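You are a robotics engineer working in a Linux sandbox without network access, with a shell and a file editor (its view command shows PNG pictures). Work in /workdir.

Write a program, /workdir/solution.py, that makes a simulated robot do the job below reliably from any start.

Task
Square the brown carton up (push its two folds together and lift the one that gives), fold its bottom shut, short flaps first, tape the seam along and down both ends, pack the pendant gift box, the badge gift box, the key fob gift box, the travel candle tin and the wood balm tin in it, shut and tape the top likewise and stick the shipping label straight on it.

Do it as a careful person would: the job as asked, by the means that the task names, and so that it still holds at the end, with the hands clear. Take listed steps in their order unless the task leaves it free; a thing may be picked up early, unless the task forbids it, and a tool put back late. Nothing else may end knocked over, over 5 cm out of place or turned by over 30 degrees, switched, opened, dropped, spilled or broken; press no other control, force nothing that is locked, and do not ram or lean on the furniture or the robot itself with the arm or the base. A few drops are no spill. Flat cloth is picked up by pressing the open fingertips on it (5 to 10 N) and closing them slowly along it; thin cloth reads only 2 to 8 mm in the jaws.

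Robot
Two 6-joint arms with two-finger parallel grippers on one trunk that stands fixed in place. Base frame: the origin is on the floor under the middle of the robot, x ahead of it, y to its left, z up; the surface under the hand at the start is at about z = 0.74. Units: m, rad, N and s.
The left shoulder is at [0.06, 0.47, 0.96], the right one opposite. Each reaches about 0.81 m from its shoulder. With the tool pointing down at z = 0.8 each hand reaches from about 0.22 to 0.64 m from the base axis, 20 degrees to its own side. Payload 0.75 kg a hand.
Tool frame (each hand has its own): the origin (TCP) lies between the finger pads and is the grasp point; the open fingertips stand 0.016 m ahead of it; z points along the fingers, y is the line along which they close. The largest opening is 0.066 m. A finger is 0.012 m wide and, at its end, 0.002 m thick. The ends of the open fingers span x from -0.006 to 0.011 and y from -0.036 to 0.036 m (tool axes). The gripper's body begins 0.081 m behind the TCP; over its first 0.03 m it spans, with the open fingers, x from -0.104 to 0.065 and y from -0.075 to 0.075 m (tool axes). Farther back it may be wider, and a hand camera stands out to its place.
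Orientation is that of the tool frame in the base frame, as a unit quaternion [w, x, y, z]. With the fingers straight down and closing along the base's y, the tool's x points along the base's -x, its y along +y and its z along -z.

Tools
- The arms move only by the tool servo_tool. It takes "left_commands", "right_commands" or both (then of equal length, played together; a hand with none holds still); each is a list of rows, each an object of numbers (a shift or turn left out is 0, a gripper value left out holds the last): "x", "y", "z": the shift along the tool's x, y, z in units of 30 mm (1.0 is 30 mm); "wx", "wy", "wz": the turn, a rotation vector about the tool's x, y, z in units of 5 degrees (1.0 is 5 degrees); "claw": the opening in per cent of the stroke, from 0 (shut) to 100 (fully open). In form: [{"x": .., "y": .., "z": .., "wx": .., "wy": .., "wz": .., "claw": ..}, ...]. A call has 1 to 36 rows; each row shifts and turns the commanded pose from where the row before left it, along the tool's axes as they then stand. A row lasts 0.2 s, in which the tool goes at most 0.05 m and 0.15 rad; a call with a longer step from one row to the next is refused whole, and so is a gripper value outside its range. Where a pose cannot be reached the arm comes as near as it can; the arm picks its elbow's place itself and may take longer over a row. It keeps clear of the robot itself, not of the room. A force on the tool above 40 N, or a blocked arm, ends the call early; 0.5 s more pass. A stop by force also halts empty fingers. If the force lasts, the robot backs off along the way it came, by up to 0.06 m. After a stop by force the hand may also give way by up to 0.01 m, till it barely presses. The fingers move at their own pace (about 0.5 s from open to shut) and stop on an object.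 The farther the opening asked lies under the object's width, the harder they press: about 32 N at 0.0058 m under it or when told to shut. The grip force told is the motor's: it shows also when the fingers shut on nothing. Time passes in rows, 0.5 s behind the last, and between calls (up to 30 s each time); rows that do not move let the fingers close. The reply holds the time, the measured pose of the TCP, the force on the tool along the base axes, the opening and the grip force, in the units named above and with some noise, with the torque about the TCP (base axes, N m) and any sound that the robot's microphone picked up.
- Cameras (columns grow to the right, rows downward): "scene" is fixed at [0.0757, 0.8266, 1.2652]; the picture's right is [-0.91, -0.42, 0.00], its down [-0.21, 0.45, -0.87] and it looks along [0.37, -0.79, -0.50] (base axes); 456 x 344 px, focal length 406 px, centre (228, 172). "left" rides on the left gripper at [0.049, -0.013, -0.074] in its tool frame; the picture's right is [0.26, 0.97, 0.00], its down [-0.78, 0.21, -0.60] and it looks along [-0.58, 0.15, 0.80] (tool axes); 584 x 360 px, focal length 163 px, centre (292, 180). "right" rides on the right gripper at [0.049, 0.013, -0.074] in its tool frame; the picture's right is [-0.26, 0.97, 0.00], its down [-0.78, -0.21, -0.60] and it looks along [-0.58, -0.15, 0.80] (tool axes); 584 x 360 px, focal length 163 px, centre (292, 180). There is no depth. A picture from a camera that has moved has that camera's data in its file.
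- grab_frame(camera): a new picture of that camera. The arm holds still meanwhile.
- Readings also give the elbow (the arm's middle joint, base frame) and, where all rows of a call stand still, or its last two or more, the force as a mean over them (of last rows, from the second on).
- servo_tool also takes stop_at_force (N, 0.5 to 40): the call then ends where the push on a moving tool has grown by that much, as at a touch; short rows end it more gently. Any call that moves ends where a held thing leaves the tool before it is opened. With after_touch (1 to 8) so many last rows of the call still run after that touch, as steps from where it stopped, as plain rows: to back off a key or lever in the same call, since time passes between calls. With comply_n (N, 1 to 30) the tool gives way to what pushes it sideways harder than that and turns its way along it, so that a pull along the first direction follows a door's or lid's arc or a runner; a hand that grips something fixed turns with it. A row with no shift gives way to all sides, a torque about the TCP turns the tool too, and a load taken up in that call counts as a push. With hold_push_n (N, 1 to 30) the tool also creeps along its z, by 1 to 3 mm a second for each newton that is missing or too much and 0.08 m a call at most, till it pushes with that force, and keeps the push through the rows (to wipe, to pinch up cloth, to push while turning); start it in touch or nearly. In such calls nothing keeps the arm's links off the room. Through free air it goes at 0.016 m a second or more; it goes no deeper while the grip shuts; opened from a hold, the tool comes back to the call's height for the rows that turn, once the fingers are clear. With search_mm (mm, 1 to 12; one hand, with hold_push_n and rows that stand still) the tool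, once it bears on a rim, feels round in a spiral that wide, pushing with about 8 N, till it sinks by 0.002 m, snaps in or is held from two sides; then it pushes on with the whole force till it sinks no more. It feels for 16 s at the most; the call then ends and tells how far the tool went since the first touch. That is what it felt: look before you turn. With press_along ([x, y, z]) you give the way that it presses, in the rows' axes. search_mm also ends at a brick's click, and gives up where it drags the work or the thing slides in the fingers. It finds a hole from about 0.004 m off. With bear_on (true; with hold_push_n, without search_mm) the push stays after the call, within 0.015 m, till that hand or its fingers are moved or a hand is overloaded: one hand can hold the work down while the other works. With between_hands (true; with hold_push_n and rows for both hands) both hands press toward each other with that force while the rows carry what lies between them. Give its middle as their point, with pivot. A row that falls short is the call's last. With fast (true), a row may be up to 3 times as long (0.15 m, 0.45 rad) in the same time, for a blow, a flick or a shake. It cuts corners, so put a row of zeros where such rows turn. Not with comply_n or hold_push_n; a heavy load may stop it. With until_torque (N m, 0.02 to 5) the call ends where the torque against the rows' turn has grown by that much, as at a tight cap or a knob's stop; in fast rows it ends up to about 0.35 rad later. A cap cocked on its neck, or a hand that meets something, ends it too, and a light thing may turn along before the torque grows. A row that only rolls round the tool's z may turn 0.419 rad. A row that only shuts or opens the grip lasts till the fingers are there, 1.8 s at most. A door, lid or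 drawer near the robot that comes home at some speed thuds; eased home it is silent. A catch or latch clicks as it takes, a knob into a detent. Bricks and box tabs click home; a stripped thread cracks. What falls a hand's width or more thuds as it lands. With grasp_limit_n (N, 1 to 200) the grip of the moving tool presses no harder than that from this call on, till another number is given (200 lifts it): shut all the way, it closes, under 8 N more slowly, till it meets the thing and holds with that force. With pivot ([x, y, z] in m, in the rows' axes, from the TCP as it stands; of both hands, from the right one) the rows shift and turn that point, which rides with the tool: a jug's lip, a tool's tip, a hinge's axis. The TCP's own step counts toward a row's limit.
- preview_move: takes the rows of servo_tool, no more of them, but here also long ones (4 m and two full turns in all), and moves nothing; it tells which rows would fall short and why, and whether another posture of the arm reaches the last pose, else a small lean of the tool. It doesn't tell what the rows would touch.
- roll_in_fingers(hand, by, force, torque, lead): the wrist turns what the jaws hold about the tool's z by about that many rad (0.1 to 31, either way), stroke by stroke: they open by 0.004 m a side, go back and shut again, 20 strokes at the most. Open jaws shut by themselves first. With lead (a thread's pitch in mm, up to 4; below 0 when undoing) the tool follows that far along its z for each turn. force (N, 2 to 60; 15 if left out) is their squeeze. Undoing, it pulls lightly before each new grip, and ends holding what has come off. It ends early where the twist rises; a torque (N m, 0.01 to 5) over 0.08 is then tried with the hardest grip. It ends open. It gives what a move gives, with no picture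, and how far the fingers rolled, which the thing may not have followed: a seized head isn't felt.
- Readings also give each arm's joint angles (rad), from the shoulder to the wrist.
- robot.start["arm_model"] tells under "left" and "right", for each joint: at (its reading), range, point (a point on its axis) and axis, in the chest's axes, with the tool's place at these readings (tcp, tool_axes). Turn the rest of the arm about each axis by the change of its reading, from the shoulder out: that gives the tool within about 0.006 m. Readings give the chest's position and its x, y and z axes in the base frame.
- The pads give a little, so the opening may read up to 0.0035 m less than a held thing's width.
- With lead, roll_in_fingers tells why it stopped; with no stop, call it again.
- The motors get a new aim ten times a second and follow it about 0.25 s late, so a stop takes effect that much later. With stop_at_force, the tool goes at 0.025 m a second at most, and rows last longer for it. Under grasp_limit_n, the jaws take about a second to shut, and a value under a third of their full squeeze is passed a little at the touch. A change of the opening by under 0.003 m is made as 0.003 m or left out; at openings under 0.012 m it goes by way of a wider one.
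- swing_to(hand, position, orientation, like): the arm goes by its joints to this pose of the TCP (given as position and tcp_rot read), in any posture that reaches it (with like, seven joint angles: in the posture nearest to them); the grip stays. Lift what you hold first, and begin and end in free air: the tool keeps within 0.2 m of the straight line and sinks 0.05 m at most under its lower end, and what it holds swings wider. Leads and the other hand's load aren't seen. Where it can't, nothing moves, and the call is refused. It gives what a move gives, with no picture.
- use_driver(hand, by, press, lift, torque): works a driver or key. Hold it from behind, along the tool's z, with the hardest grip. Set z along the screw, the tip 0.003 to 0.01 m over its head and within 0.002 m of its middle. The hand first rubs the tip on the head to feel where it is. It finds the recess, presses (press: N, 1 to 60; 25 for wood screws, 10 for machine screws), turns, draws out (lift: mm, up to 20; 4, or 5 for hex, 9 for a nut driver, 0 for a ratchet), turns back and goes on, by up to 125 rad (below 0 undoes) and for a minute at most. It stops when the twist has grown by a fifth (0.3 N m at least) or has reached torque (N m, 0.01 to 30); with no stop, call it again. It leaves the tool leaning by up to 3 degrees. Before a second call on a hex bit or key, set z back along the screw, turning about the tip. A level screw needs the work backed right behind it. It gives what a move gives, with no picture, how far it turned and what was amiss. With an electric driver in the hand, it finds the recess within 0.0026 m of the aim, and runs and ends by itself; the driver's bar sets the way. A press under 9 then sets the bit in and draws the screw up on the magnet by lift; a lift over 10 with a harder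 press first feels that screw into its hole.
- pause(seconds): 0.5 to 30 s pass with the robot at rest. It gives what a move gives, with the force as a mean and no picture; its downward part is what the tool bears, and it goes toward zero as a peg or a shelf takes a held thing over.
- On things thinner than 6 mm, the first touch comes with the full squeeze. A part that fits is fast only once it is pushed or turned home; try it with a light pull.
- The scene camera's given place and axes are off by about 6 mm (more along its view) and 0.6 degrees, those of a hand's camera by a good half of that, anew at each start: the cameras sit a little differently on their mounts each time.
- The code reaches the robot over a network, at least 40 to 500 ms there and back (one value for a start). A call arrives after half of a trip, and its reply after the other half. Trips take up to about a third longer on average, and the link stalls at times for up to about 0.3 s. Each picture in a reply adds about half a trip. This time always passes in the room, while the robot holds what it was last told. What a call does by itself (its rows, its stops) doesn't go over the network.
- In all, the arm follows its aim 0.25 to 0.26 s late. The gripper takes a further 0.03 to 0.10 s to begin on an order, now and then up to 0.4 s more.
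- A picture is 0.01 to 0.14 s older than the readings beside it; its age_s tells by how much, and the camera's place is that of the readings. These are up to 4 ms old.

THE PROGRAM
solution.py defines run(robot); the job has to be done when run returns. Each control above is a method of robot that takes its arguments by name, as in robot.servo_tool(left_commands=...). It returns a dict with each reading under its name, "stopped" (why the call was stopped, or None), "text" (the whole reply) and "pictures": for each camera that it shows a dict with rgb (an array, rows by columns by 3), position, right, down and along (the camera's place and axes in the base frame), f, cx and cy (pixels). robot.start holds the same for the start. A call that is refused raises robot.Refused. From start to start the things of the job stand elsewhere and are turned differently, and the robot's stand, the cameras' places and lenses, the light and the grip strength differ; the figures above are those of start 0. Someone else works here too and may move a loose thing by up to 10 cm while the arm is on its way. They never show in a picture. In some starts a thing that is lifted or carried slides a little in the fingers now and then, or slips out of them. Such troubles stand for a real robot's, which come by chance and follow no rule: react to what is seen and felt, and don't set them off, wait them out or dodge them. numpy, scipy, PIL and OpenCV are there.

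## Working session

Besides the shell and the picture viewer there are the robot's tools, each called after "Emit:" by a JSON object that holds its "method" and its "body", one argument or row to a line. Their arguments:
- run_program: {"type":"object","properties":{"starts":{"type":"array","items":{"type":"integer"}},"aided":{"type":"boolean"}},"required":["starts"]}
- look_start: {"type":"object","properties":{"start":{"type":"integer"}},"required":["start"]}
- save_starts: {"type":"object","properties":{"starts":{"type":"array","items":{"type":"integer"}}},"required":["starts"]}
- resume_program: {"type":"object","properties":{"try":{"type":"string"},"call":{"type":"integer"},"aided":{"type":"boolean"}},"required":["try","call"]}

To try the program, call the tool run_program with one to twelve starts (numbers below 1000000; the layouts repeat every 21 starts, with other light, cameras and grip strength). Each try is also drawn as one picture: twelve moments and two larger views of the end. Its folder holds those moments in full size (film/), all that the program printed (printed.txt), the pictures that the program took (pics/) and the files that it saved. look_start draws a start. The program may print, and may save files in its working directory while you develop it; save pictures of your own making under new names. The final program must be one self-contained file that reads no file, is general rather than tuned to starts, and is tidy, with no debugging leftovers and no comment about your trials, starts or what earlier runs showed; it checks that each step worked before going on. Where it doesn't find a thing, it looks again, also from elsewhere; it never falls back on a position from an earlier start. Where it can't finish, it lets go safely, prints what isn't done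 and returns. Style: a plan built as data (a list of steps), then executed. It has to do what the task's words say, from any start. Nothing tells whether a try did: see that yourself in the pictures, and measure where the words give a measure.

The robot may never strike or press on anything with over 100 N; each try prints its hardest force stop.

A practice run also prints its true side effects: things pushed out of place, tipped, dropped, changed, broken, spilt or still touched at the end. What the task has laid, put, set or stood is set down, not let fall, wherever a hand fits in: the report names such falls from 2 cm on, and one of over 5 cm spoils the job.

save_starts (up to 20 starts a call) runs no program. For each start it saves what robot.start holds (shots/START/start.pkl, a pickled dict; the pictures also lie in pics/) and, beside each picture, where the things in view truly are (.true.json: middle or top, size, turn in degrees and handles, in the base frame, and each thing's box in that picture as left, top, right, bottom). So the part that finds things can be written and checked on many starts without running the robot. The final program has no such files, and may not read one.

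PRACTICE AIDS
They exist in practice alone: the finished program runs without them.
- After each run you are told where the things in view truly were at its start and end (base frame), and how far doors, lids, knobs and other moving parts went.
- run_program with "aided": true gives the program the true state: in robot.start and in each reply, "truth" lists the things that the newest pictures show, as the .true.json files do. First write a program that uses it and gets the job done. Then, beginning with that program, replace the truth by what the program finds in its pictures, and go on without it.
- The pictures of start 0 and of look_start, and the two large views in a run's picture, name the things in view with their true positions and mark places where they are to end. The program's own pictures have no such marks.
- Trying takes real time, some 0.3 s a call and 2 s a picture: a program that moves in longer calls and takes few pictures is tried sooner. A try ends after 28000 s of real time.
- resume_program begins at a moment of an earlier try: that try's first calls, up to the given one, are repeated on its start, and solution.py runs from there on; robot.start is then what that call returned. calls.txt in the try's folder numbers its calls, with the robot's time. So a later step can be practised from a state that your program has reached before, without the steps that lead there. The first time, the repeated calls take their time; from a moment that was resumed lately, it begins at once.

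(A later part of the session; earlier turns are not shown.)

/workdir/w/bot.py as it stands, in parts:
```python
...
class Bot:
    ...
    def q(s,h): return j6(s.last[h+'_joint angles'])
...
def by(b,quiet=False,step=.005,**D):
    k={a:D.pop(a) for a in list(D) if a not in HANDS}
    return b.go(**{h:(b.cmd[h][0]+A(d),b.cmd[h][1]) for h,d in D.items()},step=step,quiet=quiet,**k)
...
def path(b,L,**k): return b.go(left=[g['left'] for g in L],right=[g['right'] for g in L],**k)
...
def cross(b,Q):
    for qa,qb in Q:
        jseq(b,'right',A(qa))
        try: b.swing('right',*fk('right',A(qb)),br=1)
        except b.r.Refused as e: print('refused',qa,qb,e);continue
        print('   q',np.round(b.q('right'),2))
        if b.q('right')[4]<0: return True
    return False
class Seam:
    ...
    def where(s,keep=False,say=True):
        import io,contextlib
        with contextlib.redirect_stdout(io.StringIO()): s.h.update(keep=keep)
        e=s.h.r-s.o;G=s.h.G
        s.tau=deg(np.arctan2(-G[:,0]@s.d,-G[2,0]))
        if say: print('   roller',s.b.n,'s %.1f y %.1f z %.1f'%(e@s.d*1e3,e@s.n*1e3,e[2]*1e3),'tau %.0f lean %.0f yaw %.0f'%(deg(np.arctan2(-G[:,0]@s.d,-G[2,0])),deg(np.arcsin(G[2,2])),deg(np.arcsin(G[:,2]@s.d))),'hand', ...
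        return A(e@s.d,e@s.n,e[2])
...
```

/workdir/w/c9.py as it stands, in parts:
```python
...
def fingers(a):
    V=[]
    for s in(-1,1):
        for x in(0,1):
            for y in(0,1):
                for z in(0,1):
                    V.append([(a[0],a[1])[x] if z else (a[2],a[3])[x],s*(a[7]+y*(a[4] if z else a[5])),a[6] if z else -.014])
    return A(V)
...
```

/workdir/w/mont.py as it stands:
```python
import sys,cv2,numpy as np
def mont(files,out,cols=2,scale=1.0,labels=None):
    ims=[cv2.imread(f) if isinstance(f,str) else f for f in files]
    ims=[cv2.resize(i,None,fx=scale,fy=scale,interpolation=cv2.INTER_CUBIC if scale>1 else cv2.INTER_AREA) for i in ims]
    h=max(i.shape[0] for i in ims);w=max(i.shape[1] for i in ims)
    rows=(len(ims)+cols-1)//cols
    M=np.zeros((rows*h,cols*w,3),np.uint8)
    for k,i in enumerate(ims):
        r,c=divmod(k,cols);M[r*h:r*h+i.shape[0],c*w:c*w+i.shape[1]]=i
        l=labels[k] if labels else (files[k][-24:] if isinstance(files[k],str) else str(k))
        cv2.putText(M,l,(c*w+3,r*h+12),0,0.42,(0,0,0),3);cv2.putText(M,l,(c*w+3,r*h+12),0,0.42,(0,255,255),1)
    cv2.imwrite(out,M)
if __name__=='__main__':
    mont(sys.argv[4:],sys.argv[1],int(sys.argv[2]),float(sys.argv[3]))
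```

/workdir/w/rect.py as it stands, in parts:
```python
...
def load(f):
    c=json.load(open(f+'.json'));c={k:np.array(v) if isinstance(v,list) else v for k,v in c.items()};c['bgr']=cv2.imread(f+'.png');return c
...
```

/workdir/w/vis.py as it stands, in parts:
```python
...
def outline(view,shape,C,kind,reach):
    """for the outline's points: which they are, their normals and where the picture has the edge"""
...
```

View /workdir/w/a.png

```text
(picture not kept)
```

```bash
mkdir -p /workdir/w/src; cd /workdir/w/src; cat > 1_geometry.py <<'E'
"""Set a flat carton up, pack five things in it, tape it shut and label it.

The job is the list PLAN at the end of this file. Lengths are in m, forces in N, poses are
4 x 4 matrices in the base frame, and angles are in degrees except for joint angles.
"""
from dataclasses import dataclass, field, replace

import cv2
import numpy as np
from numpy.linalg import inv, norm
from scipy.spatial.transform import Rotation

X, Y, Z = np.eye(3)
HANDS = ("left", "right")
SIDE = {"left": 1, "right": -1}
TABLE = 0.74


class Trouble(Exception):
    """A step did not come out as it should."""


class Blocked(Trouble):
    """A move was stopped on its way."""


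# ---------------------------------------------------------------- geometry

def vec(*values):
    return np.array(values, float)


def unit(v):
    return v / norm(v)


def sin(angle):
    return np.sin(np.radians(angle))


def cos(angle):
    return np.cos(np.radians(angle))


def wrap(angle, period=360):
    return (angle + period / 2) % period - period / 2


def heading(v):
    return np.degrees(np.arctan2(v[1], v[0]))


def shift(*p):
    T = np.eye(4)
    T[:3, 3] = p if len(p) == 3 else p[0]
    return T


def spin(w):
    """The turn by a rotation vector (rad)."""
    T = np.eye(4)
    T[:3, :3] = cv2.Rodrigues(np.asarray(w, float))[0]
    return T


def turn(axis, angle):
    return spin(axis * np.radians(angle))


def turn_about(point, axis, angle):
    return shift(point) @ turn(axis, angle) @ shift(-point)


def axes(x, y, z):
    T = np.eye(4)
    T[:3, :3] = np.column_stack([x, y, z])
    return T


def pointing(z, x):
    """Axes with this z, and with their x as near as can be to this x."""
    z = unit(z)
    x = unit(x - z * (x @ z))
    return axes(x, np.cross(z, x), z)


def place(T):
    return T[:3, 3].copy()


def attitude(T):
    return shift(-place(T)) @ T


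def apply(T, points):
    return points @ T[:3, :3].T + T[:3, 3]


def along(T, v):
    return T[:3, :3] @ v


def rotvec(T):
    return Rotation.from_matrix(T[:3, :3]).as_rotvec()


def nudge(x):
    """The pose made of a shift and a rotation vector."""
    return shift(x[:3]) @ spin(x[3:6])


def slide(T, x):
    """T shifted on the table by x[0] and x[1] and turned by x[2] about its own middle."""
    return shift(x[0], x[1], 0) @ turn_about(place(T), Z, x[2]) @ T


def blend(A, B, t):
    return shift((1 - t) * place(A) + t * place(B)) @ attitude(A) @ spin(t * rotvec(inv(A) @ B))


def apart(A, B):
    """Distance (m) and angle (rad) between two poses."""
    return norm(place(A) - place(B)), norm(rotvec(inv(A) @ B))


DOWN = axes(-X, Y, -Z)


# ---------------------------------------------------------------- kinematics

SHOULDER = {"left": vec(0.06, 0.47, 0.96), "right": vec(0.06, -0.47, 0.96)}
JOINT_SIGN = {"left": vec(-1, 1, 1, -1, 1, -1), "right": np.ones(6)}
JOINT_LOW = vec(-3.054, -1.815, 0.035, -3.054, -1.833, -3.054)
JOINT_HIGH = vec(3.054, 1.222, 3.107, 3.054, 2.199, 3.054)
UPPER_ARM, FOREARM, HAND = vec(0.06, 0, 0.3), 0.3, 0.2
FLANGE = axes(-Z, Y, X)


def chain(hand, q):
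    """The tool's pose, and a point on each joint's axis with that axis."""
    T, points, lines = shift(SHOULDER[hand]), [], []
    links = (0 * X, UPPER_ARM, X * FOREARM, 0 * X, 0 * X, X * HAND)
    angles = q * JOINT_SIGN[hand] - vec(0, 0, np.pi / 2, 0, 0, 0)
    for axis, angle, link, sign in zip((Z, Y, Y, X, Y, X), angles, links, JOINT_SIGN[hand]):
        points.append(T[:3, 3])
        lines.append(along(T, axis) * sign)
        T = T @ spin(axis * angle) @ shift(link)
    return T @ FLANGE, np.array(points), np.array(lines)


def forward(hand, q):
    return chain(hand, q)[0]


def inverse(hand, T, near):
    """The joint angles for a tool pose, with the wrist bent the same way as in `near`."""
    wrist = apply(T, -Z * HAND) - SHOULDER[hand]
    upper, lean = norm(UPPER_ARM), np.arctan2(UPPER_ARM[0], UPPER_ARM[2])
    bend = np.arccos(np.clip((wrist @ wrist - upper**2 - FOREARM**2) / (2 * upper * FOREARM), -1, 0.97))
    dip = np.arctan2(-wrist[2], norm(wrist[:2]))
    pitch = dip - np.arctan2(FOREARM * np.sin(bend), upper + FOREARM * np.cos(bend))
    yaw = np.arctan2(wrist[1], wrist[0])
    M = inv(spin(Z * yaw) @ spin(Y * (pitch + bend))) @ T @ inv(FLANGE)
    s = 1 if near[4] > 0 else -1
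    return JOINT_SIGN[hand] * vec(
        yaw, pitch + np.pi / 2 - lean, bend + lean, np.arctan2(s * M[1, 0], -s * M[2, 0]),
        s * np.arccos(np.clip(M[0, 0], -1, 1)), np.arctan2(s * M[0, 1], s * M[0, 2]))


def torques(hand, q, point, force):
    """The joint torques that a force at a point of the tool frame makes."""
    T, points, lines = chain(hand, q)
    return np.cross(lines, apply(T, point) - points) @ force

E
cat > 2_vision.py <<'E'

# ---------------------------------------------------------------- vision

def ramp(a, low, high):
    return np.clip((a - low) / (high - low), 0, 1)


# How much a pixel looks like each material, from u = log(red / green), v = log(green / blue)
# and its brightness, all taken against the table's colour.
COLOURS = {
    "card": lambda u, v, b: ramp(0.62 * u + 0.78 * v, 0.09, 0.19) * ramp(v - 0.55 * u, -0.02, 0.04),
    "dark": lambda u, v, b: ramp(-b, -0.62, -0.3),
}


class View:
    """A picture with its camera's pose (x right, y down, z along the view)."""

    def __init__(self, picture, white=None):
        self.rgb = picture["rgb"]
        self.height, self.width = self.rgb.shape[:2]
        self.told = shift(picture["position"]) @ axes(picture["right"], picture["down"], picture["along"])
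        self.pose = self.told
        self.focal = picture["f"]
        self.centre = vec(picture["cx"], picture["cy"]) - 0.5
        logs = np.log(cv2.GaussianBlur(self.rgb.astype(np.float32), (0, 0), 0.7) + 6)
        self.white = self.table_colour(logs) if white is None else white
        logs -= self.white
        self.u, self.v = logs[..., 0] - logs[..., 1], logs[..., 1] - logs[..., 2]
        self.bright = np.exp(logs.max(2))
        self.maps = {}

    def table_colour(self, logs):
        spots = self.on_plane(self.pixels(), TABLE)
        logs = logs[(abs(spots[..., 0] - 0.465) < 0.195) & (abs(spots[..., 1]) < 0.45)]
        logs = logs[logs.mean(1) > np.log(70)]
        logs = logs[logs.sum(1) >= np.percentile(logs.sum(1), 55)]
        hues = logs[:, :2] - logs[:, 1:]
        mode = np.median(hues, 0)
        for _ in range(5):
            near = norm(hues - mode, axis=1) < 0.05
            mode = hues[near].mean(0)
        return np.median(logs[near], 0)

    def pixels(self):
        return np.dstack(np.meshgrid(np.arange(self.width), np.arange(self.height))).astype(float)

    def on_plane(self, pixels, z):
        rays = np.concatenate([(pixels - self.centre) / self.focal, np.ones(pixels.shape[:-1] + (1,))], -1)
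        rays = rays @ self.pose[:3, :3].T
        return place(self.pose) + rays * ((z - self.pose[2, 3]) / np.minimum(rays[..., 2:], -1e-6))

    def local(self, points):
        return (points - self.pose[:3, 3]) @ self.pose[:3, :3]

    def pixel(self, local):
        return self.centre + self.focal * local[..., :2] / np.maximum(local[..., 2:], 1e-3)

    def colour(self, name):
        """A map from 0 to 1; not a number where the robot hides the view."""
        if name not in self.maps:
            likeness = COLOURS[name](self.u, self.v, self.bright)
            if name != "dark":
                likeness = np.where(self.bright < 0.385, np.nan, likeness)
            self.maps[name] = likeness.astype(np.float32)
        return self.maps[name]


def sample(image, pixels):
    pixels = np.clip(pixels, -9, 9999).astype(np.float32)
    return cv2.remap(image, pixels, None, cv2.INTER_LINEAR, borderMode=cv2.BORDER_CONSTANT, borderValue=np.nan)


CUBE = np.array([[x, y, z] for x in (-0.5, 0.5) for y in (-0.5, 0.5) for z in (-0.5, 0.5)])
CUBE_EDGES = [(i, i | bit) for i in range(8) for bit in (1, 2, 4) if not i & bit]


def block(xs, ys, zs):
    return np.array([[x, y, z] for x in xs for y in ys for z in zs], float)


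class Shape:
    """Convex parts of one colour, with points spread along their edges."""

    def __init__(self, colour, parts, step=0.006):
        self.colour = colour
        self.corners = np.vstack([corners for corners, _ in parts])
        spots, first = [], 0
        for number, (corners, edges) in enumerate(parts):
            for i, j in edges:
                n = max(1, int(norm(corners[i] - corners[j]) / step))
                spots += [(first + i, first + j, number, (k + 0.5) / n) for k in range(n)]
            first += len(corners)
        spots = np.array(spots)
        self.i, self.j, self.part = spots[:, :3].astype(int).T
        self.t = spots[:, 3:]
        self.owner = np.concatenate([[n] * len(corners) for n, (corners, _) in enumerate(parts)])

    def points(self, corners, which=slice(None)):
        return corners[self.i[which]] * (1 - self.t[which]) + corners[self.j[which]] * self.t[which]

    def draw(self, view, corners):
        mask, points = np.zeros((view.height, view.width), np.uint8), self.points(corners)
        for n in range(self.owner[-1] + 1):
            part = np.vstack([points[self.part == n], corners[self.owner == n]])
            part = part[part[:, 2] > 0.015]
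            if len(part) > 2:
                cv2.fillConvexPoly(mask, cv2.convexHull(np.round(view.pixel(part) * 8).astype(np.int32)), 1, shift=3)
        return mask.astype(np.float32)


@dataclass
class Sighting:
    """A shape in a view; corners(x) gives its corners in the camera's frame for the unknowns x."""
    view: View
    shape: Shape
    corners: callable

    def match(self, x, reach):
        """Look for the colour's edge within `reach` pixels of each point of the outline."""
        view, shape, corners = self.view, self.shape, self.corners(x)
        points = shape.points(corners)
        pixels = view.pixel(points)
        run = view.pixel(points + (corners[shape.j] - corners[shape.i]) * 1e-3) - pixels
        normals = np.c_[run[:, 1], -run[:, 0]] / (norm(run, axis=1)[:, None] + 1e-12)
        sides = sample(shape.draw(view, corners), np.stack([pixels + 1.6 * normals, pixels - 1.6 * normals], 1))
        which = np.where((points[:, 2] > 0.03) & (abs(sides[:, 0] - sides[:, 1]) > 0.6))[0]
        self.which, self.normals, self.edge, self.visible = which, normals[which], pixels[which], 0
        if not len(which):
            return
        normals = normals[which] * np.sign(sides[which, 1] - sides[which, 0])[:, None]
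        steps = np.arange(-reach - 4, reach + 5)
        profile = sample(view.colour(shape.colour), pixels[which, None] + normals[:, None] * steps[:, None])
        windows = np.lib.stride_tricks.sliding_window_view(profile, 9, 1)
        drop = np.nan_to_num(windows @ vec(1, 1, 1, 1, 0, -1, -1, -1, -1) / 4, nan=-1)
        best, rows = (drop - 0.25 * abs(steps[4:-4]) / reach).argmax(1), np.arange(len(which))
        w, found = windows[rows, best], drop[rows, best] > 0.45
        fine = (w[:, 1:8].sum(1) - 3.5 * (w[:, 0] + w[:, 8])) / np.maximum(w[:, 0] - w[:, 8], 0.3)
        self.which, self.normals = which[found], normals[found]
        self.edge = (pixels[which] + normals * (best - reach + fine)[:, None])[found]
        self.visible = int((~np.isnan(windows[:, reach]).any(1)).sum())

    def misses(self, x):
        pixels = self.view.pixel(self.shape.points(self.corners(x), self.which))
        return ((pixels - self.edge) * self.normals).sum(1)


@dataclass
class Fit:
    x: np.ndarray
    spread: np.ndarray
    hits: int
    share: float


def fit(sightings, spread, reaches=(24, 24, 16, 10, 6, 4, 4), x=None):
    """The unknowns that lay the outlines on the pictures' edges; each is 0 give or take its spread."""
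    spread = np.asarray(spread, float)
    x = np.zeros(len(spread)) if x is None else x

    def misses(x):
        return np.concatenate([s.misses(x) for s in sightings])

    for reach in reaches:
        for s in sightings:
            s.match(x, reach)
        r, width = misses(x), max(reach / 4, 1.2)
        slopes = np.column_stack([(misses(x + 1e-3 * step) - r) / 1e-3 for step in np.diag(spread)])
        for _ in range(3):
            weighted = slopes.T / (2 * width * (1 + (r / width) ** 2)) ** 2
            normal = weighted @ slopes + np.eye(len(x))
            x = x - spread * np.linalg.solve(normal, weighted @ r + x / spread)
            r = misses(x)
    hits = int((abs(r) < 2).sum())
    return Fit(x, spread * np.sqrt(np.diag(inv(normal))), hits, hits / max(sum(s.visible for s in sightings), 1))


def fit_world(views, shape, corners, spread, **options):
    """As fit, for one shape whose corners(x) are given in the base frame."""
    return fit([Sighting(v, shape, lambda x, v=v: v.local(corners(x))) for v in views], spread, **options)

E
cat > 3_things.py <<'E'

# ---------------------------------------------------------------- the things

# The carton's frame lies in its middle: x along the seam, y across it, z from bottom to top.
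LENGTH, WIDTH, HEIGHT, BOARD, FLAP = 0.22, 0.15, 0.101, 0.0035, 0.076
LYING = axes(Y, Z, X)


@dataclass
class Carton:
    pose: np.ndarray
    squared: float = 2
    flaps: dict = field(default_factory=dict)

    def boards(self):
        """Corners of the walls and flaps; flaps maps (end, wall) to the angle it is folded in by."""
        rise = WIDTH * vec(-cos(self.squared), sin(self.squared), 0)
        ring = [vec(-LENGTH / 2, -WIDTH / 2, 0), vec(LENGTH / 2, -WIDTH / 2, 0)]
        ring += [ring[1] + rise, ring[0] + rise]
        boards = []
        for wall in range(4):
            a, b = ring[wall], ring[(wall + 1) % 4]
            half, short = norm(b - a) / 2, wall % 2
            T = self.pose @ shift((a + b) / 2) @ turn(Z, heading(b - a))
            thick = (-BOARD / 2, BOARD / 2) if short else (-BOARD + 0.0005, 0.0005)
            hinge, inset = (0.047, 0.004) if short else (0.051, 0.002)
            boards.append(apply(T, block((-half, half), thick, (-HEIGHT / 2, HEIGHT / 2))))
            for end in (-1, 1):
                F = T @ shift(0, sum(thick) / 2, end * hinge) @ turn(X, -end * self.flaps.get((end, wall), 0))
                boards.append(apply(F, block((inset - half, half - inset), (-BOARD / 2, BOARD / 2), (0, end * FLAP))))
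        return boards

    def corners(self):
        return np.vstack(self.boards())


CARTON = Shape("card", [(board, CUBE_EDGES) for board in Carton(np.eye(4)).boards()])
FLAT_MIDDLE = shift(-WIDTH / 2, -WIDTH / 2 - 0.003, 0)


def flat_carton(x, y, yaw):
    """The flat carton with the middle of its outline at x, y."""
    return Carton(shift(x, y, TABLE) @ turn(Z, yaw) @ LYING @ inv(FLAT_MIDDLE))


def fingertip(side):
    tip = block((-0.002, 0.0083), side * vec(0.0334, 0.0337), (0.0158,))
    root = block((-0.0073, 0.0143), side * vec(0.0336, 0.047), (-0.014,))
    return np.vstack([tip, root]), [(0, 1), (0, 2), (1, 3), (2, 3), (0, 4), (1, 5), (2, 6), (3, 7)]


OPEN_FINGERS = Shape("dark", [fingertip(1), fingertip(-1)], step=0.002)

E
cat > 4_calibration.py <<'E'

# ---------------------------------------------------------------- calibration

@dataclass
class Calibration:
    """What the joint readings and the cameras' told poses are off by."""
    offset: dict = field(default_factory=lambda: {hand: np.zeros(6) for hand in HANDS})
    mount: dict = field(default_factory=lambda: {name: np.eye(4) for name in HANDS + ("scene",)})

    SPREAD = 2 * ([0.03, 0.01, 0.01, 0.07, 0.03, 0.07] + [0.004] * 3 + [0.005] * 3) + [0.008] * 3 + [0.01] * 3

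    @classmethod
    def of(cls, x):
        return cls({"left": x[:6], "right": x[12:18]},
                   {"left": nudge(x[6:12]), "right": nudge(x[18:24]), "scene": nudge(x[24:30])})

    def tool(self, view):
        return forward(view.camera, view.joints + self.offset[view.camera])

    def in_tool(self, view):
        return view.in_tool @ self.mount[view.camera]

    def pose(self, view):
        if view.camera == "scene":
            return view.told @ self.mount["scene"]
        return self.tool(view) @ self.in_tool(view)


def find_flat_carton(views):
    """A rough pose of the flat carton: the rectangle that covers the most card on the table."""
    cell = 0.005
    xs, ys = np.arange(0.1, 0.8, cell), np.arange(-0.45, 0.5, cell)
    ground = np.dstack([*np.meshgrid(xs, ys, indexing="ij"), np.full((len(xs), len(ys)), TABLE + 0.01)])
    votes = np.zeros(ground.shape[:2], np.float32)
    for view in views:
        local = view.local(ground)
        votes += np.nan_to_num(sample(view.colour("card"), view.pixel(local)) - 0.5) * (local[..., 2] > 0.05)
    patch = np.dstack(np.meshgrid(*[np.arange(-50, 51) * cell] * 2, [0], indexing="ij")).reshape(101, 101, 3)
    best = (0, None)
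    for yaw in range(-75, 76, 3):
        inside = (abs(apply(turn(Z, -yaw), patch)[..., :2]) < (HEIGHT / 2 + FLAP, (LENGTH + WIDTH) / 2)).all(2)
        score = cv2.filter2D(votes, -1, inside.astype(np.float32), borderType=cv2.BORDER_CONSTANT) / inside.sum()
        i, j = np.unravel_index(score.argmax(), score.shape)
        if score[i, j] > best[0]:
            best = (score[i, j], flat_carton(xs[i], ys[j], yaw))
    if best[0] < 0.1 * len(views):
        raise Trouble("the flat carton is not in sight")
    return best[1]


def calibrate(views):
    """Fit the arms' and cameras' errors to pictures of the flat carton and the open fingers."""
    carton = find_flat_carton(views)
    corners = apply(inv(carton.pose), carton.corners())
    cache = {}

    def state(x):
        if x.tobytes() not in cache:
            cache.clear()
            cache[x.tobytes()] = Calibration.of(x), apply(slide(carton.pose, x[30:]), corners)
        return cache[x.tobytes()]

    def carton_in(view):
        return Sighting(view, CARTON, lambda x: apply(inv(state(x)[0].pose(view)), state(x)[1]))

    def fingers_in(view):
        return Sighting(view, OPEN_FINGERS, lambda x: apply(inv(state(x)[0].in_tool(view)), OPEN_FINGERS.corners))

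    sightings = [carton_in(v) for v in views] + [fingers_in(v) for v in views if v.camera != "scene"]
    result = fit(sightings, Calibration.SPREAD + [0.03, 0.03, 6], reaches=(40, 40, 30, 20, 12, 8, 5, 4, 4))
    if result.share < 0.75:
        raise Trouble("the pictures of the flat carton do not agree")
    return Calibration.of(result.x), replace(carton, pose=slide(carton.pose, result.x[30:]))

E
cd /workdir; cat > w/lib.py <<'E'
import glob,pickle,time,sys,os
for f in sorted(glob.glob('/workdir/w/src/*.py')): exec(compile(open(f).read(),f,'exec'))
np.set_printoptions(suppress=True,linewidth=200,precision=2)
sys.path.insert(0,'/workdir/w')
from mont import mont
def j6(q): return np.array([q[i] for i in(0,1,3,4,5,6)])
def mkview(pic,cam,white,joints=None):
    v=View(pic,white);v.camera=cam
    if cam!='scene': v.joints=inverse(cam,v.told@inv(MOUNT[cam]),joints) if 0 else joints;v.in_tool=inv(forward(cam,joints))@v.told
    return v
def overlay(v,shape,C,edge=None,scale=1):
    im=cv2.resize(v.rgb[...,::-1],None,fx=scale,fy=scale,interpolation=cv2.INTER_CUBIC)
    P=shape.points(C)
    for p in v.pixel(P[P[:,2]>.015]): cv2.circle(im,tuple(np.clip((p+.5)*scale,-9,9999).astype(int).tolist()),0,(255,0,0))
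    if edge is not None:
        for p in edge: cv2.circle(im,tuple(((p+.5)*scale).astype(int).tolist()),1,(0,255,0))
    return im
E
cat > w/t1.py <<'E'
exec(open('w/lib.py').read())
rng=np.random.default_rng(0)
for s in (14,16,7,5):
    st=pickle.load(open(f'shots/{s}/start.pkl','rb'));W={n:View(c).white for n,c in st['pictures'].items()}
    L=pickle.load(open(f'runs/048_start{s}/cal.pkl','rb'))[1]
    V=[mkview(l['r']['pictures'][l['h']],l['h'],W[l['h']],j6(l['last'][l['h']+'_joint angles'])) for l in L]
    sc=mkview(st['pictures']['scene'],'scene',W['scene'])
    for sub in(range(52),[0,1,2,3,4,5,26,27,28,29,30,31],[10,11,12,13,14,15,36,37,38,39,40,41]):
        t=time.time();cal,c=calibrate([V[i] for i in sub]+[sc])
        print(s,len(sub),np.degrees(cal.offset['left']),np.degrees(cal.offset['right']),'c',(apply(c.pose,vec(0,-.076,0))-vec(.425,.105,.742))*1e3,'%.2f'%(heading(c.pose[:3,0])-90),'%.1fs'%(time.time()-t))
E
python3 w/t1.py
```

```text
14 52 [ 0.04  0.23 -0.31 -0.65  0.49 -0.91] [ 0.87  0.21 -0.26 -1.54 -0.9  -4.29] c [1.42 0.76 0.  ] 0.08 4.1s
14 12 [ 0.12  0.11 -0.12 -0.67  0.43 -0.82] [ 0.93  0.06 -0.01 -1.5  -1.02 -4.21] c [0.55 0.99 0.  ] -0.04 1.0s
14 12 [ 0.21  0.29 -0.41 -0.61  0.57 -0.85] [ 0.93 -0.02  0.09 -1.57 -0.96 -3.97] c [ 0.02 -0.16  0.  ] 0.05 1.0s
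16 52 [-2.58  0.13 -0.99  6.67  1.56  1.77] [ 0.03  0.4  -0.14 -1.12 -0.56  4.43] c [ 4.52 -2.29  0.  ] 0.13 3.9s
16 12 [-2.35  0.14 -1.    6.7   1.53  1.96] [ 0.07  0.3   0.13 -1.16 -0.56  5.03] c [ 3.24 -3.88  0.  ] -0.04 1.0s
16 12 [-2.39  0.11 -0.87  6.7   1.57  2.04] [ 0.19  0.23  0.2  -1.16 -0.65  4.91] c [ 2.23 -2.78  0.  ] 0.04 1.0s
7 52 [ 1.96  0.31 -0.24 -4.07 -0.7   4.01] [-1.21  0.19  0.01  1.83  1.53  0.39] c [ 0.28 -4.05  0.  ] -0.74 3.9s
7 12 [ 1.95  0.29 -0.22 -4.09 -0.58  4.03] [-1.17 -0.1   0.4   2.02  1.24  0.8 ] c [-0.2  -3.21  0.  ] -0.88 1.0s
7 12 [ 1.76  0.32 -0.31 -3.91 -0.6   4.26] [-1.21  0.08  0.02  1.77  1.43  0.62] c [ 0.59 -2.58  0.  ] -0.45 1.0s
5 52 [-0.23  0.02 -0.02 -0.55 -0.39 -0.38] [-0.16  0.28 -0.25  1.1  -1.24 -0.46] c [5.6  1.48 0.  ] 0.09 3.8s
5 12 [-0.15  0.13 -0.18 -0.53 -0.21 -0.1 ] [-0.11  0.1   0.03  1.16 -1.35 -0.1 ] c [4.78 1.37 0.  ] -0.07 1.0s
5 12 [-0.09  0.11 -0.23 -0.48 -0.26 -0.07] [-0.15  0.05  0.11  1.08 -1.31 -0.38] c [4.51 0.14 0.  ] 0.07 1.0s
```

```bash
cd /workdir; cat > w/t2.py <<'E'
exec(open('w/lib.py').read())
def grav(h,q):
    T,P,Ln=chain(h,q);t=np.zeros(6)
    for m,p,n in((.8,P[2],2),(.9,P[3],3),(.9,apply(T,vec(-.02,0,-.115)),6)):
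        t[:n]+=(np.cross(Ln,p-P)@vec(0,0,-9.8*m))[:n]
    return t
c0=Carton(shift(.425,.105,.742)@LYING@shift(0,.076,0));B=c0.corners()
print(B.min(0)*1e3,B.max(0)*1e3)
part=np.repeat(np.arange(12),8);wall=part//3;isflap=part%3>0
def deform(y):
    C=B.copy();far=isflap&(abs(B[:,0]-.425)>.1)
    C[far&(wall%2==0),0]+=np.sign(B[far&(wall%2==0),0]-.425)*y[0];C[far&(wall%2==1),0]+=np.sign(B[far&(wall%2==1),0]-.425)*y[1]
    C[~isflap&(B[:,1]>.2),1]+=y[2];C[~isflap&(B[:,1]<-.14),1]-=y[3];C[isflap&(B[:,1]>.2),1]+=y[4];C[isflap&(B[:,1]<-.14),1]-=y[5]
    C[wall==2,2]+=y[6];return C
for s in (14,16,7,5):
    st=pickle.load(open(f'shots/{s}/start.pkl','rb'));W={n:View(c).white for n,c in st['pictures'].items()}
    L=pickle.load(open(f'runs/048_start{s}/cal.pkl','rb'))[1]
    V=[mkview(l['r']['pictures'][l['h']],l['h'],W[l['h']],j6(l['last'][l['h']+'_joint angles'])) for l in L]
    for v in V: v.g=grav(v.camera,v.joints)
    for mode in('shape','shape+flex','shape+flex+free'):
        cache={}
        def state(x):
            k=x.tobytes()
            if k not in cache: cache.clear();cache[k]=Calibration.of(x),apply(shift(x[43],x[44],0)@turn_about(vec(.425,.105,0),Z,x[45]),deform(x[30:37]))
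            return cache[k]
        def cam(v,x): c=state(x)[0];return forward(v.camera,v.joints+c.offset[v.camera]+x[37:43]*v.g)@c.in_tool(v)
        S=[Sighting(v,CARTON,lambda x,v=v:apply(inv(cam(v,x)),state(x)[1])) for v in V]
        S+=[Sighting(v,OPEN_FINGERS,lambda x,v=v:apply(inv(state(x)[0].in_tool(v)),OPEN_FINGERS.corners)) for v in V[::5]]
        r=fit(S,Calibration.SPREAD+[.003]*7+([1e-9,.003,.003,.02,.02,1e-9] if 'flex' in mode else [1e-9]*6)+([.03,.03,3] if 'free' in mode else [1e-9]*3),(40,30,20,12,8,5,4,4));x=r.x
        e=np.concatenate([a.misses(x) for a in S[:52]])
        print(s,mode,'mad %.3f'%np.mean(np.minimum(abs(e),2)),'share %.3f'%r.share,np.degrees(x[:6]),np.degrees(x[12:18]),'shape',x[30:37]*1e3,'flex',x[38:42]*1e3,x[43:45]*1e3,'%.2f'%x[45])
E
python3 w/t2.py
```

```text
[ 298.   -154.97  740.  ] [552.   215.06 751.23]
14 shape mad 0.426 share 0.987 [ 0.07  0.34 -0.27 -0.66  0.51 -0.99] [ 0.95  0.29 -0.28 -1.55 -0.89 -4.22] shape [-1.12 -0.66  1.15 -1.09  0.03 -2.96 -0.61] flex [-0. -0.  0.  0.] [ 0. -0.] 0.00
14 shape+flex mad 0.424 share 0.987 [ 0.08  0.45 -0.32 -0.65  0.52 -1.  ] [ 0.95  0.4  -0.31 -1.54 -0.88 -4.23] shape [-1.07 -0.62  1.19 -0.96  0.06 -2.84 -0.63] flex [-0.24  0.16  1.66  0.41] [ 0. -0.] 0.00
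14 shape+flex+free mad 0.416 share 0.988 [-0.05  0.52 -0.34 -0.66  0.53 -0.97] [ 0.88  0.49 -0.38 -1.55 -0.89 -4.4 ] shape [-0.87 -0.38  1.89 -1.14  0.75 -3.03 -0.61] flex [-0.34  0.04  1.17  0.56] [ 1.09 -0.04] 0.16
16 shape mad 0.468 share 0.982 [-2.24  0.37 -0.91  6.63  1.61  2.05] [ 0.35  0.45  0.04 -1.11 -0.57  5.11] shape [-1.41 -1.29 -3.28  1.48 -4.25 -0.27 -1.42] flex [ 0.  0.  0. -0.] [ 0. -0.] 0.00
16 shape+flex mad 0.463 share 0.985 [-2.26  0.08 -0.79  6.67  1.58  1.97] [ 0.33  0.16  0.17 -1.08 -0.59  5.09] shape [-1.31 -1.17 -3.06  1.84 -4.01  0.06 -1.27] flex [ 0.26  0.01  2.84 -0.3 ] [ 0. -0.] 0.00
16 shape+flex+free mad 0.449 share 0.990 [-2.36  0.16 -0.87  6.66  1.59  1.87] [ 0.21  0.26  0.12 -1.09 -0.59  5.  ] shape [-1.08 -0.86  1.41 -1.97  0.42 -3.76 -1.22] flex [ 0.15 -0.1   2.11 -0.17] [ 1.52 -4.37] -0.00
7 shape mad 0.478 share 0.972 [ 1.59  0.3  -0.02 -4.04 -0.67  4.29] [-1.14 -0.   -0.04  1.82  1.37 -0.3 ] shape [-0.98 -0.42  0.32  1.47 -0.69 -0.42 -0.41] flex [-0. -0. -0. -0.] [-0. -0.] -0.00
7 shape+flex mad 0.471 share 0.974 [ 1.61  0.6  -0.1  -4.05 -0.63  4.32] [-1.13  0.29 -0.09  1.8   1.41 -0.28] shape [-0.97 -0.41  0.21  1.52 -0.84 -0.35 -0.44] flex [-0.37 -0.07 -0.86 -1.48] [-0. -0.] -0.00
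7 shape+flex+free mad 0.427 share 0.979 [ 1.89  0.61 -0.16 -4.07 -0.64  4.06] [-1.15  0.27  0.16  1.83  1.46  0.34] shape [-1.08 -0.52  2.12 -0.79  1.18 -2.63 -0.44] flex [-0.25 -0.33 -1.64 -2.21] [-0.66 -4.5 ] -0.64
5 shape mad 0.450 share 0.991 [ 0.15  0.13  0.18 -0.54 -0.33 -0.02] [ 0.21  0.3  -0.01  1.07 -1.22 -0.  ] shape [-1.82 -1.09  0.51 -1.95 -0.57 -3.97 -0.47] flex [ 0.  0.  0. -0.] [0. 0.] 0.00
5 shape+flex mad 0.440 share 0.993 [ 0.14 -0.07  0.17 -0.52 -0.35 -0.04] [ 0.21  0.09 -0.02  1.1  -1.26 -0.04] shape [-1.73 -1.01  0.82 -1.84 -0.25 -3.85 -0.43] flex [ 0.13  0.46  2.93 -0.77] [0. 0.] 0.00
5 shape+flex+free mad 0.418 share 0.994 [-0.19  0.19 -0.   -0.53 -0.34 -0.24] [-0.06  0.35 -0.21  1.11 -1.25 -0.28] shape [-1.1  -0.56  1.54 -1.07  0.45 -3.12 -0.51] flex [-0.16  0.15  1.55 -0.47] [3.87 0.52] 0.10
```

```bash
cd /workdir; python3 - <<'E'
s=open('w/src/3_things.py').read()
s=s.replace("0.0035, 0.076","0.0035, 0.075").replace("(0.047, 0.004) if short else (0.051, 0.002)","(0.0475, 0.004) if short else (0.051, 0.0035)")
open('w/src/3_things.py','w').write(s)
E
cat >> w/lib.py <<'E'
BODY=np.vstack([block((-.002,.008),(-.035,.035),(.016,)),block((-.02,.02),(-.078,.078),(-.071,-.096)),block((.04,.062),(-.03,.03),(-.071,-.091)),block((-.115,0),(-.02,.02),(-.094,-.139)),block((-.03,.03),(-.03,.03),(-.2,))])
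E
cat > w/t3.py <<'E'
exec(open('w/lib.py').read())
import itertools
s=14
st=pickle.load(open(f'shots/{s}/start.pkl','rb'));W={n:View(c).white for n,c in st['pictures'].items()}
L=pickle.load(open(f'runs/048_start{s}/cal.pkl','rb'))[1]
rng=np.random.default_rng(2)
C=flat_carton(.425,.03,0).corners()
for h in HANDS:
    M=[l for l in L if l['h']==h];v=mkview(M[0]['r']['pictures'][h],h,W[h],j6(M[0]['last'][h+'_joint angles']))
    free=cv2.erode((np.percentile(np.stack([l['r']['pictures'][h]['rgb'].max(2) for l in M]),80,axis=0)>110).astype(np.float32),np.ones((15,15)))
    cand=[]
    while len(cand)<250:
        T=turn(along(turn(Z,rng.uniform(-180,180)),X),rng.uniform(0,50))@turn(Z,rng.uniform(-180,180))@DOWN
        look=unit(along(T@v.in_tool,Z)+.35*T[:3,0])
        if look[2]>-.6: continue
        T=shift(vec(.425,.03,.74)+rng.normal(0,.03,3)*vec(1,1,0)-look*rng.uniform(.24,.34)-along(T,place(v.in_tool)))@T
        q=inverse(h,T,np.ones(6));B=apply(T,BODY)
        if B[:,2].min()<.88 or B[:,0].max()>.62 or B[:,0].min()<.2 or norm(apply(T,-Z*.2)-SHOULDER[h])>.53 or min((q-JOINT_LOW).min(),(JOINT_HIGH-q).min())<.35 or q[4]<.5 or abs(q[5])>2.2: continue
        def px(x): return v.pixel(CARTON.points(apply(inv(forward(h,q+x[:6])@v.in_tool@nudge(x[6:12])),C)))
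        c=apply(inv(T@v.in_tool),C);P=CARTON.points(c);p=v.pixel(P);run=v.pixel(P+(c[CARTON.j]-c[CARTON.i])*1e-3)-p;n=np.c_[run[:,1],-run[:,0]]/norm(run,axis=1)[:,None]
        sd=sample(CARTON.draw(v,c),np.stack([p+1.6*n,p-1.6*n],1));k=(abs(sd[:,0]-sd[:,1])>.6)&(sample(free,p[None])[0]>.5)
        J=np.column_stack([((px(e*1e-5)-p)*n).sum(1)[k]/1e-5 for e in np.eye(12)]);cand.append((q,J.T@J/36,k.sum()))
    H0=np.diag(1/vec(.03,.01,.01,.07,.03,.07,.001,.001,.001,.005,.005,.005)**2)
    cost=lambda I:(np.diag(inv(H0+sum(cand[i][1] for i in I)))[:6]*vec(.5,.5,.4,.25,.25,.15)**2).sum()
    I=[]
    for _ in range(6): I.append(min(range(250),key=lambda i:cost(I+[i])))
    for _ in range(2):
        for a in range(6): I[a]=min(range(250),key=lambda i:cost(I[:a]+[i]+I[a+1:]))
    park=inverse(h,shift(.33,.42*SIDE[h],1.0)@DOWN,np.ones(6))
    I=min(itertools.permutations(I),key=lambda P:sum(abs(a-b).max() for a,b in zip([park]+[cand[i][0] for i in P],[cand[i][0] for i in P]+[park])))
    print(h,np.sqrt(cost(I))*1e3,park)
    Q=[park]+[cand[i][0] for i in I]+[park]
    for a,b,i in zip(Q,Q[1:],list(I)+[0]):
        B=np.vstack([apply(forward(h,a+(b-a)*t),BODY) for t in np.linspace(0,1,15)])
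        print('   ',tuple(np.round(b,2).tolist()),place(forward(h,b)),cand[i][2],B.min(0),B.max(0))
E
python3 w/t3.py
```

```text
left 1.9759660176272318 [ 0.18 -0.26  2.05  0.    1.35  0.18]
    (0.64, -0.01, 2.2, 0.91, 0.53, -0.19) [0.34 0.16 0.94] 388 [0.26 0.12 0.9 ] [0.46 0.5  1.2 ]
    (0.64, -0.01, 2.2, 0.91, 0.53, -0.19) [0.34 0.16 0.94] 388 [0.26 0.12 0.9 ] [0.44 0.31 1.11]
    (0.99, 0.49, 1.38, -0.31, 1.1, -2.08) [0.39 0.07 0.92] 228 [ 0.23 -0.01  0.89] [0.44 0.31 1.12]
    (0.4, 0.5, 1.44, 0.75, 1.45, -0.4) [0.42 0.17 0.94] 397 [ 0.23 -0.01  0.88] [0.58 0.32 1.12]
    (0.4, 0.66, 1.23, 0.73, 1.58, 0.21) [0.44 0.17 0.93] 299 [0.38 0.13 0.9 ] [0.61 0.32 1.11]
    (1.17, 0.55, 1.26, -0.37, 1.12, 1.23) [ 0.33 -0.    0.93] 219 [ 0.23 -0.08  0.87] [0.61 0.3  1.12]
    (0.18, -0.26, 2.05, 0.0, 1.35, 0.18) [0.33 0.42 1.  ] 362 [ 0.23 -0.08  0.91] [0.5 0.5 1.2]
right 1.9795860655922715 [ 0.18 -0.26  2.05  0.    1.35  0.18]
    (0.46, 0.65, 1.3, 0.84, 1.16, 1.67) [ 0.48 -0.11  0.91] 310 [ 0.27 -0.5   0.89] [ 0.57 -0.09  1.2 ]
    (0.97, 0.53, 1.41, 0.05, 0.56, 1.55) [0.39 0.03 0.92] 231 [ 0.29 -0.29  0.87] [0.57 0.07 1.1 ]
    (1.11, 0.47, 1.36, -0.2, 0.88, 0.79) [0.34 0.02 0.94] 293 [ 0.24 -0.12  0.89] [0.47 0.08 1.14]
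    (0.77, 0.27, 1.88, 0.9, 0.53, -0.41) [ 0.36 -0.06  0.92] 328 [ 0.24 -0.23  0.89] [0.46 0.07 1.14]
    (0.73, 0.12, 1.98, 0.7, 0.72, -0.3) [ 0.33 -0.12  0.94] 459 [ 0.26 -0.27  0.89] [ 0.46 -0.03  1.12]
    (0.51, 0.62, 1.21, 0.64, 1.49, -1.11) [ 0.43 -0.13  0.94] 281 [ 0.26 -0.27  0.91] [ 0.54 -0.06  1.13]
    (0.18, -0.26, 2.05, 0.0, 1.35, 0.18) [ 0.33 -0.42  1.  ] 337 [ 0.27 -0.5   0.91] [ 0.54 -0.07  1.2 ]
```

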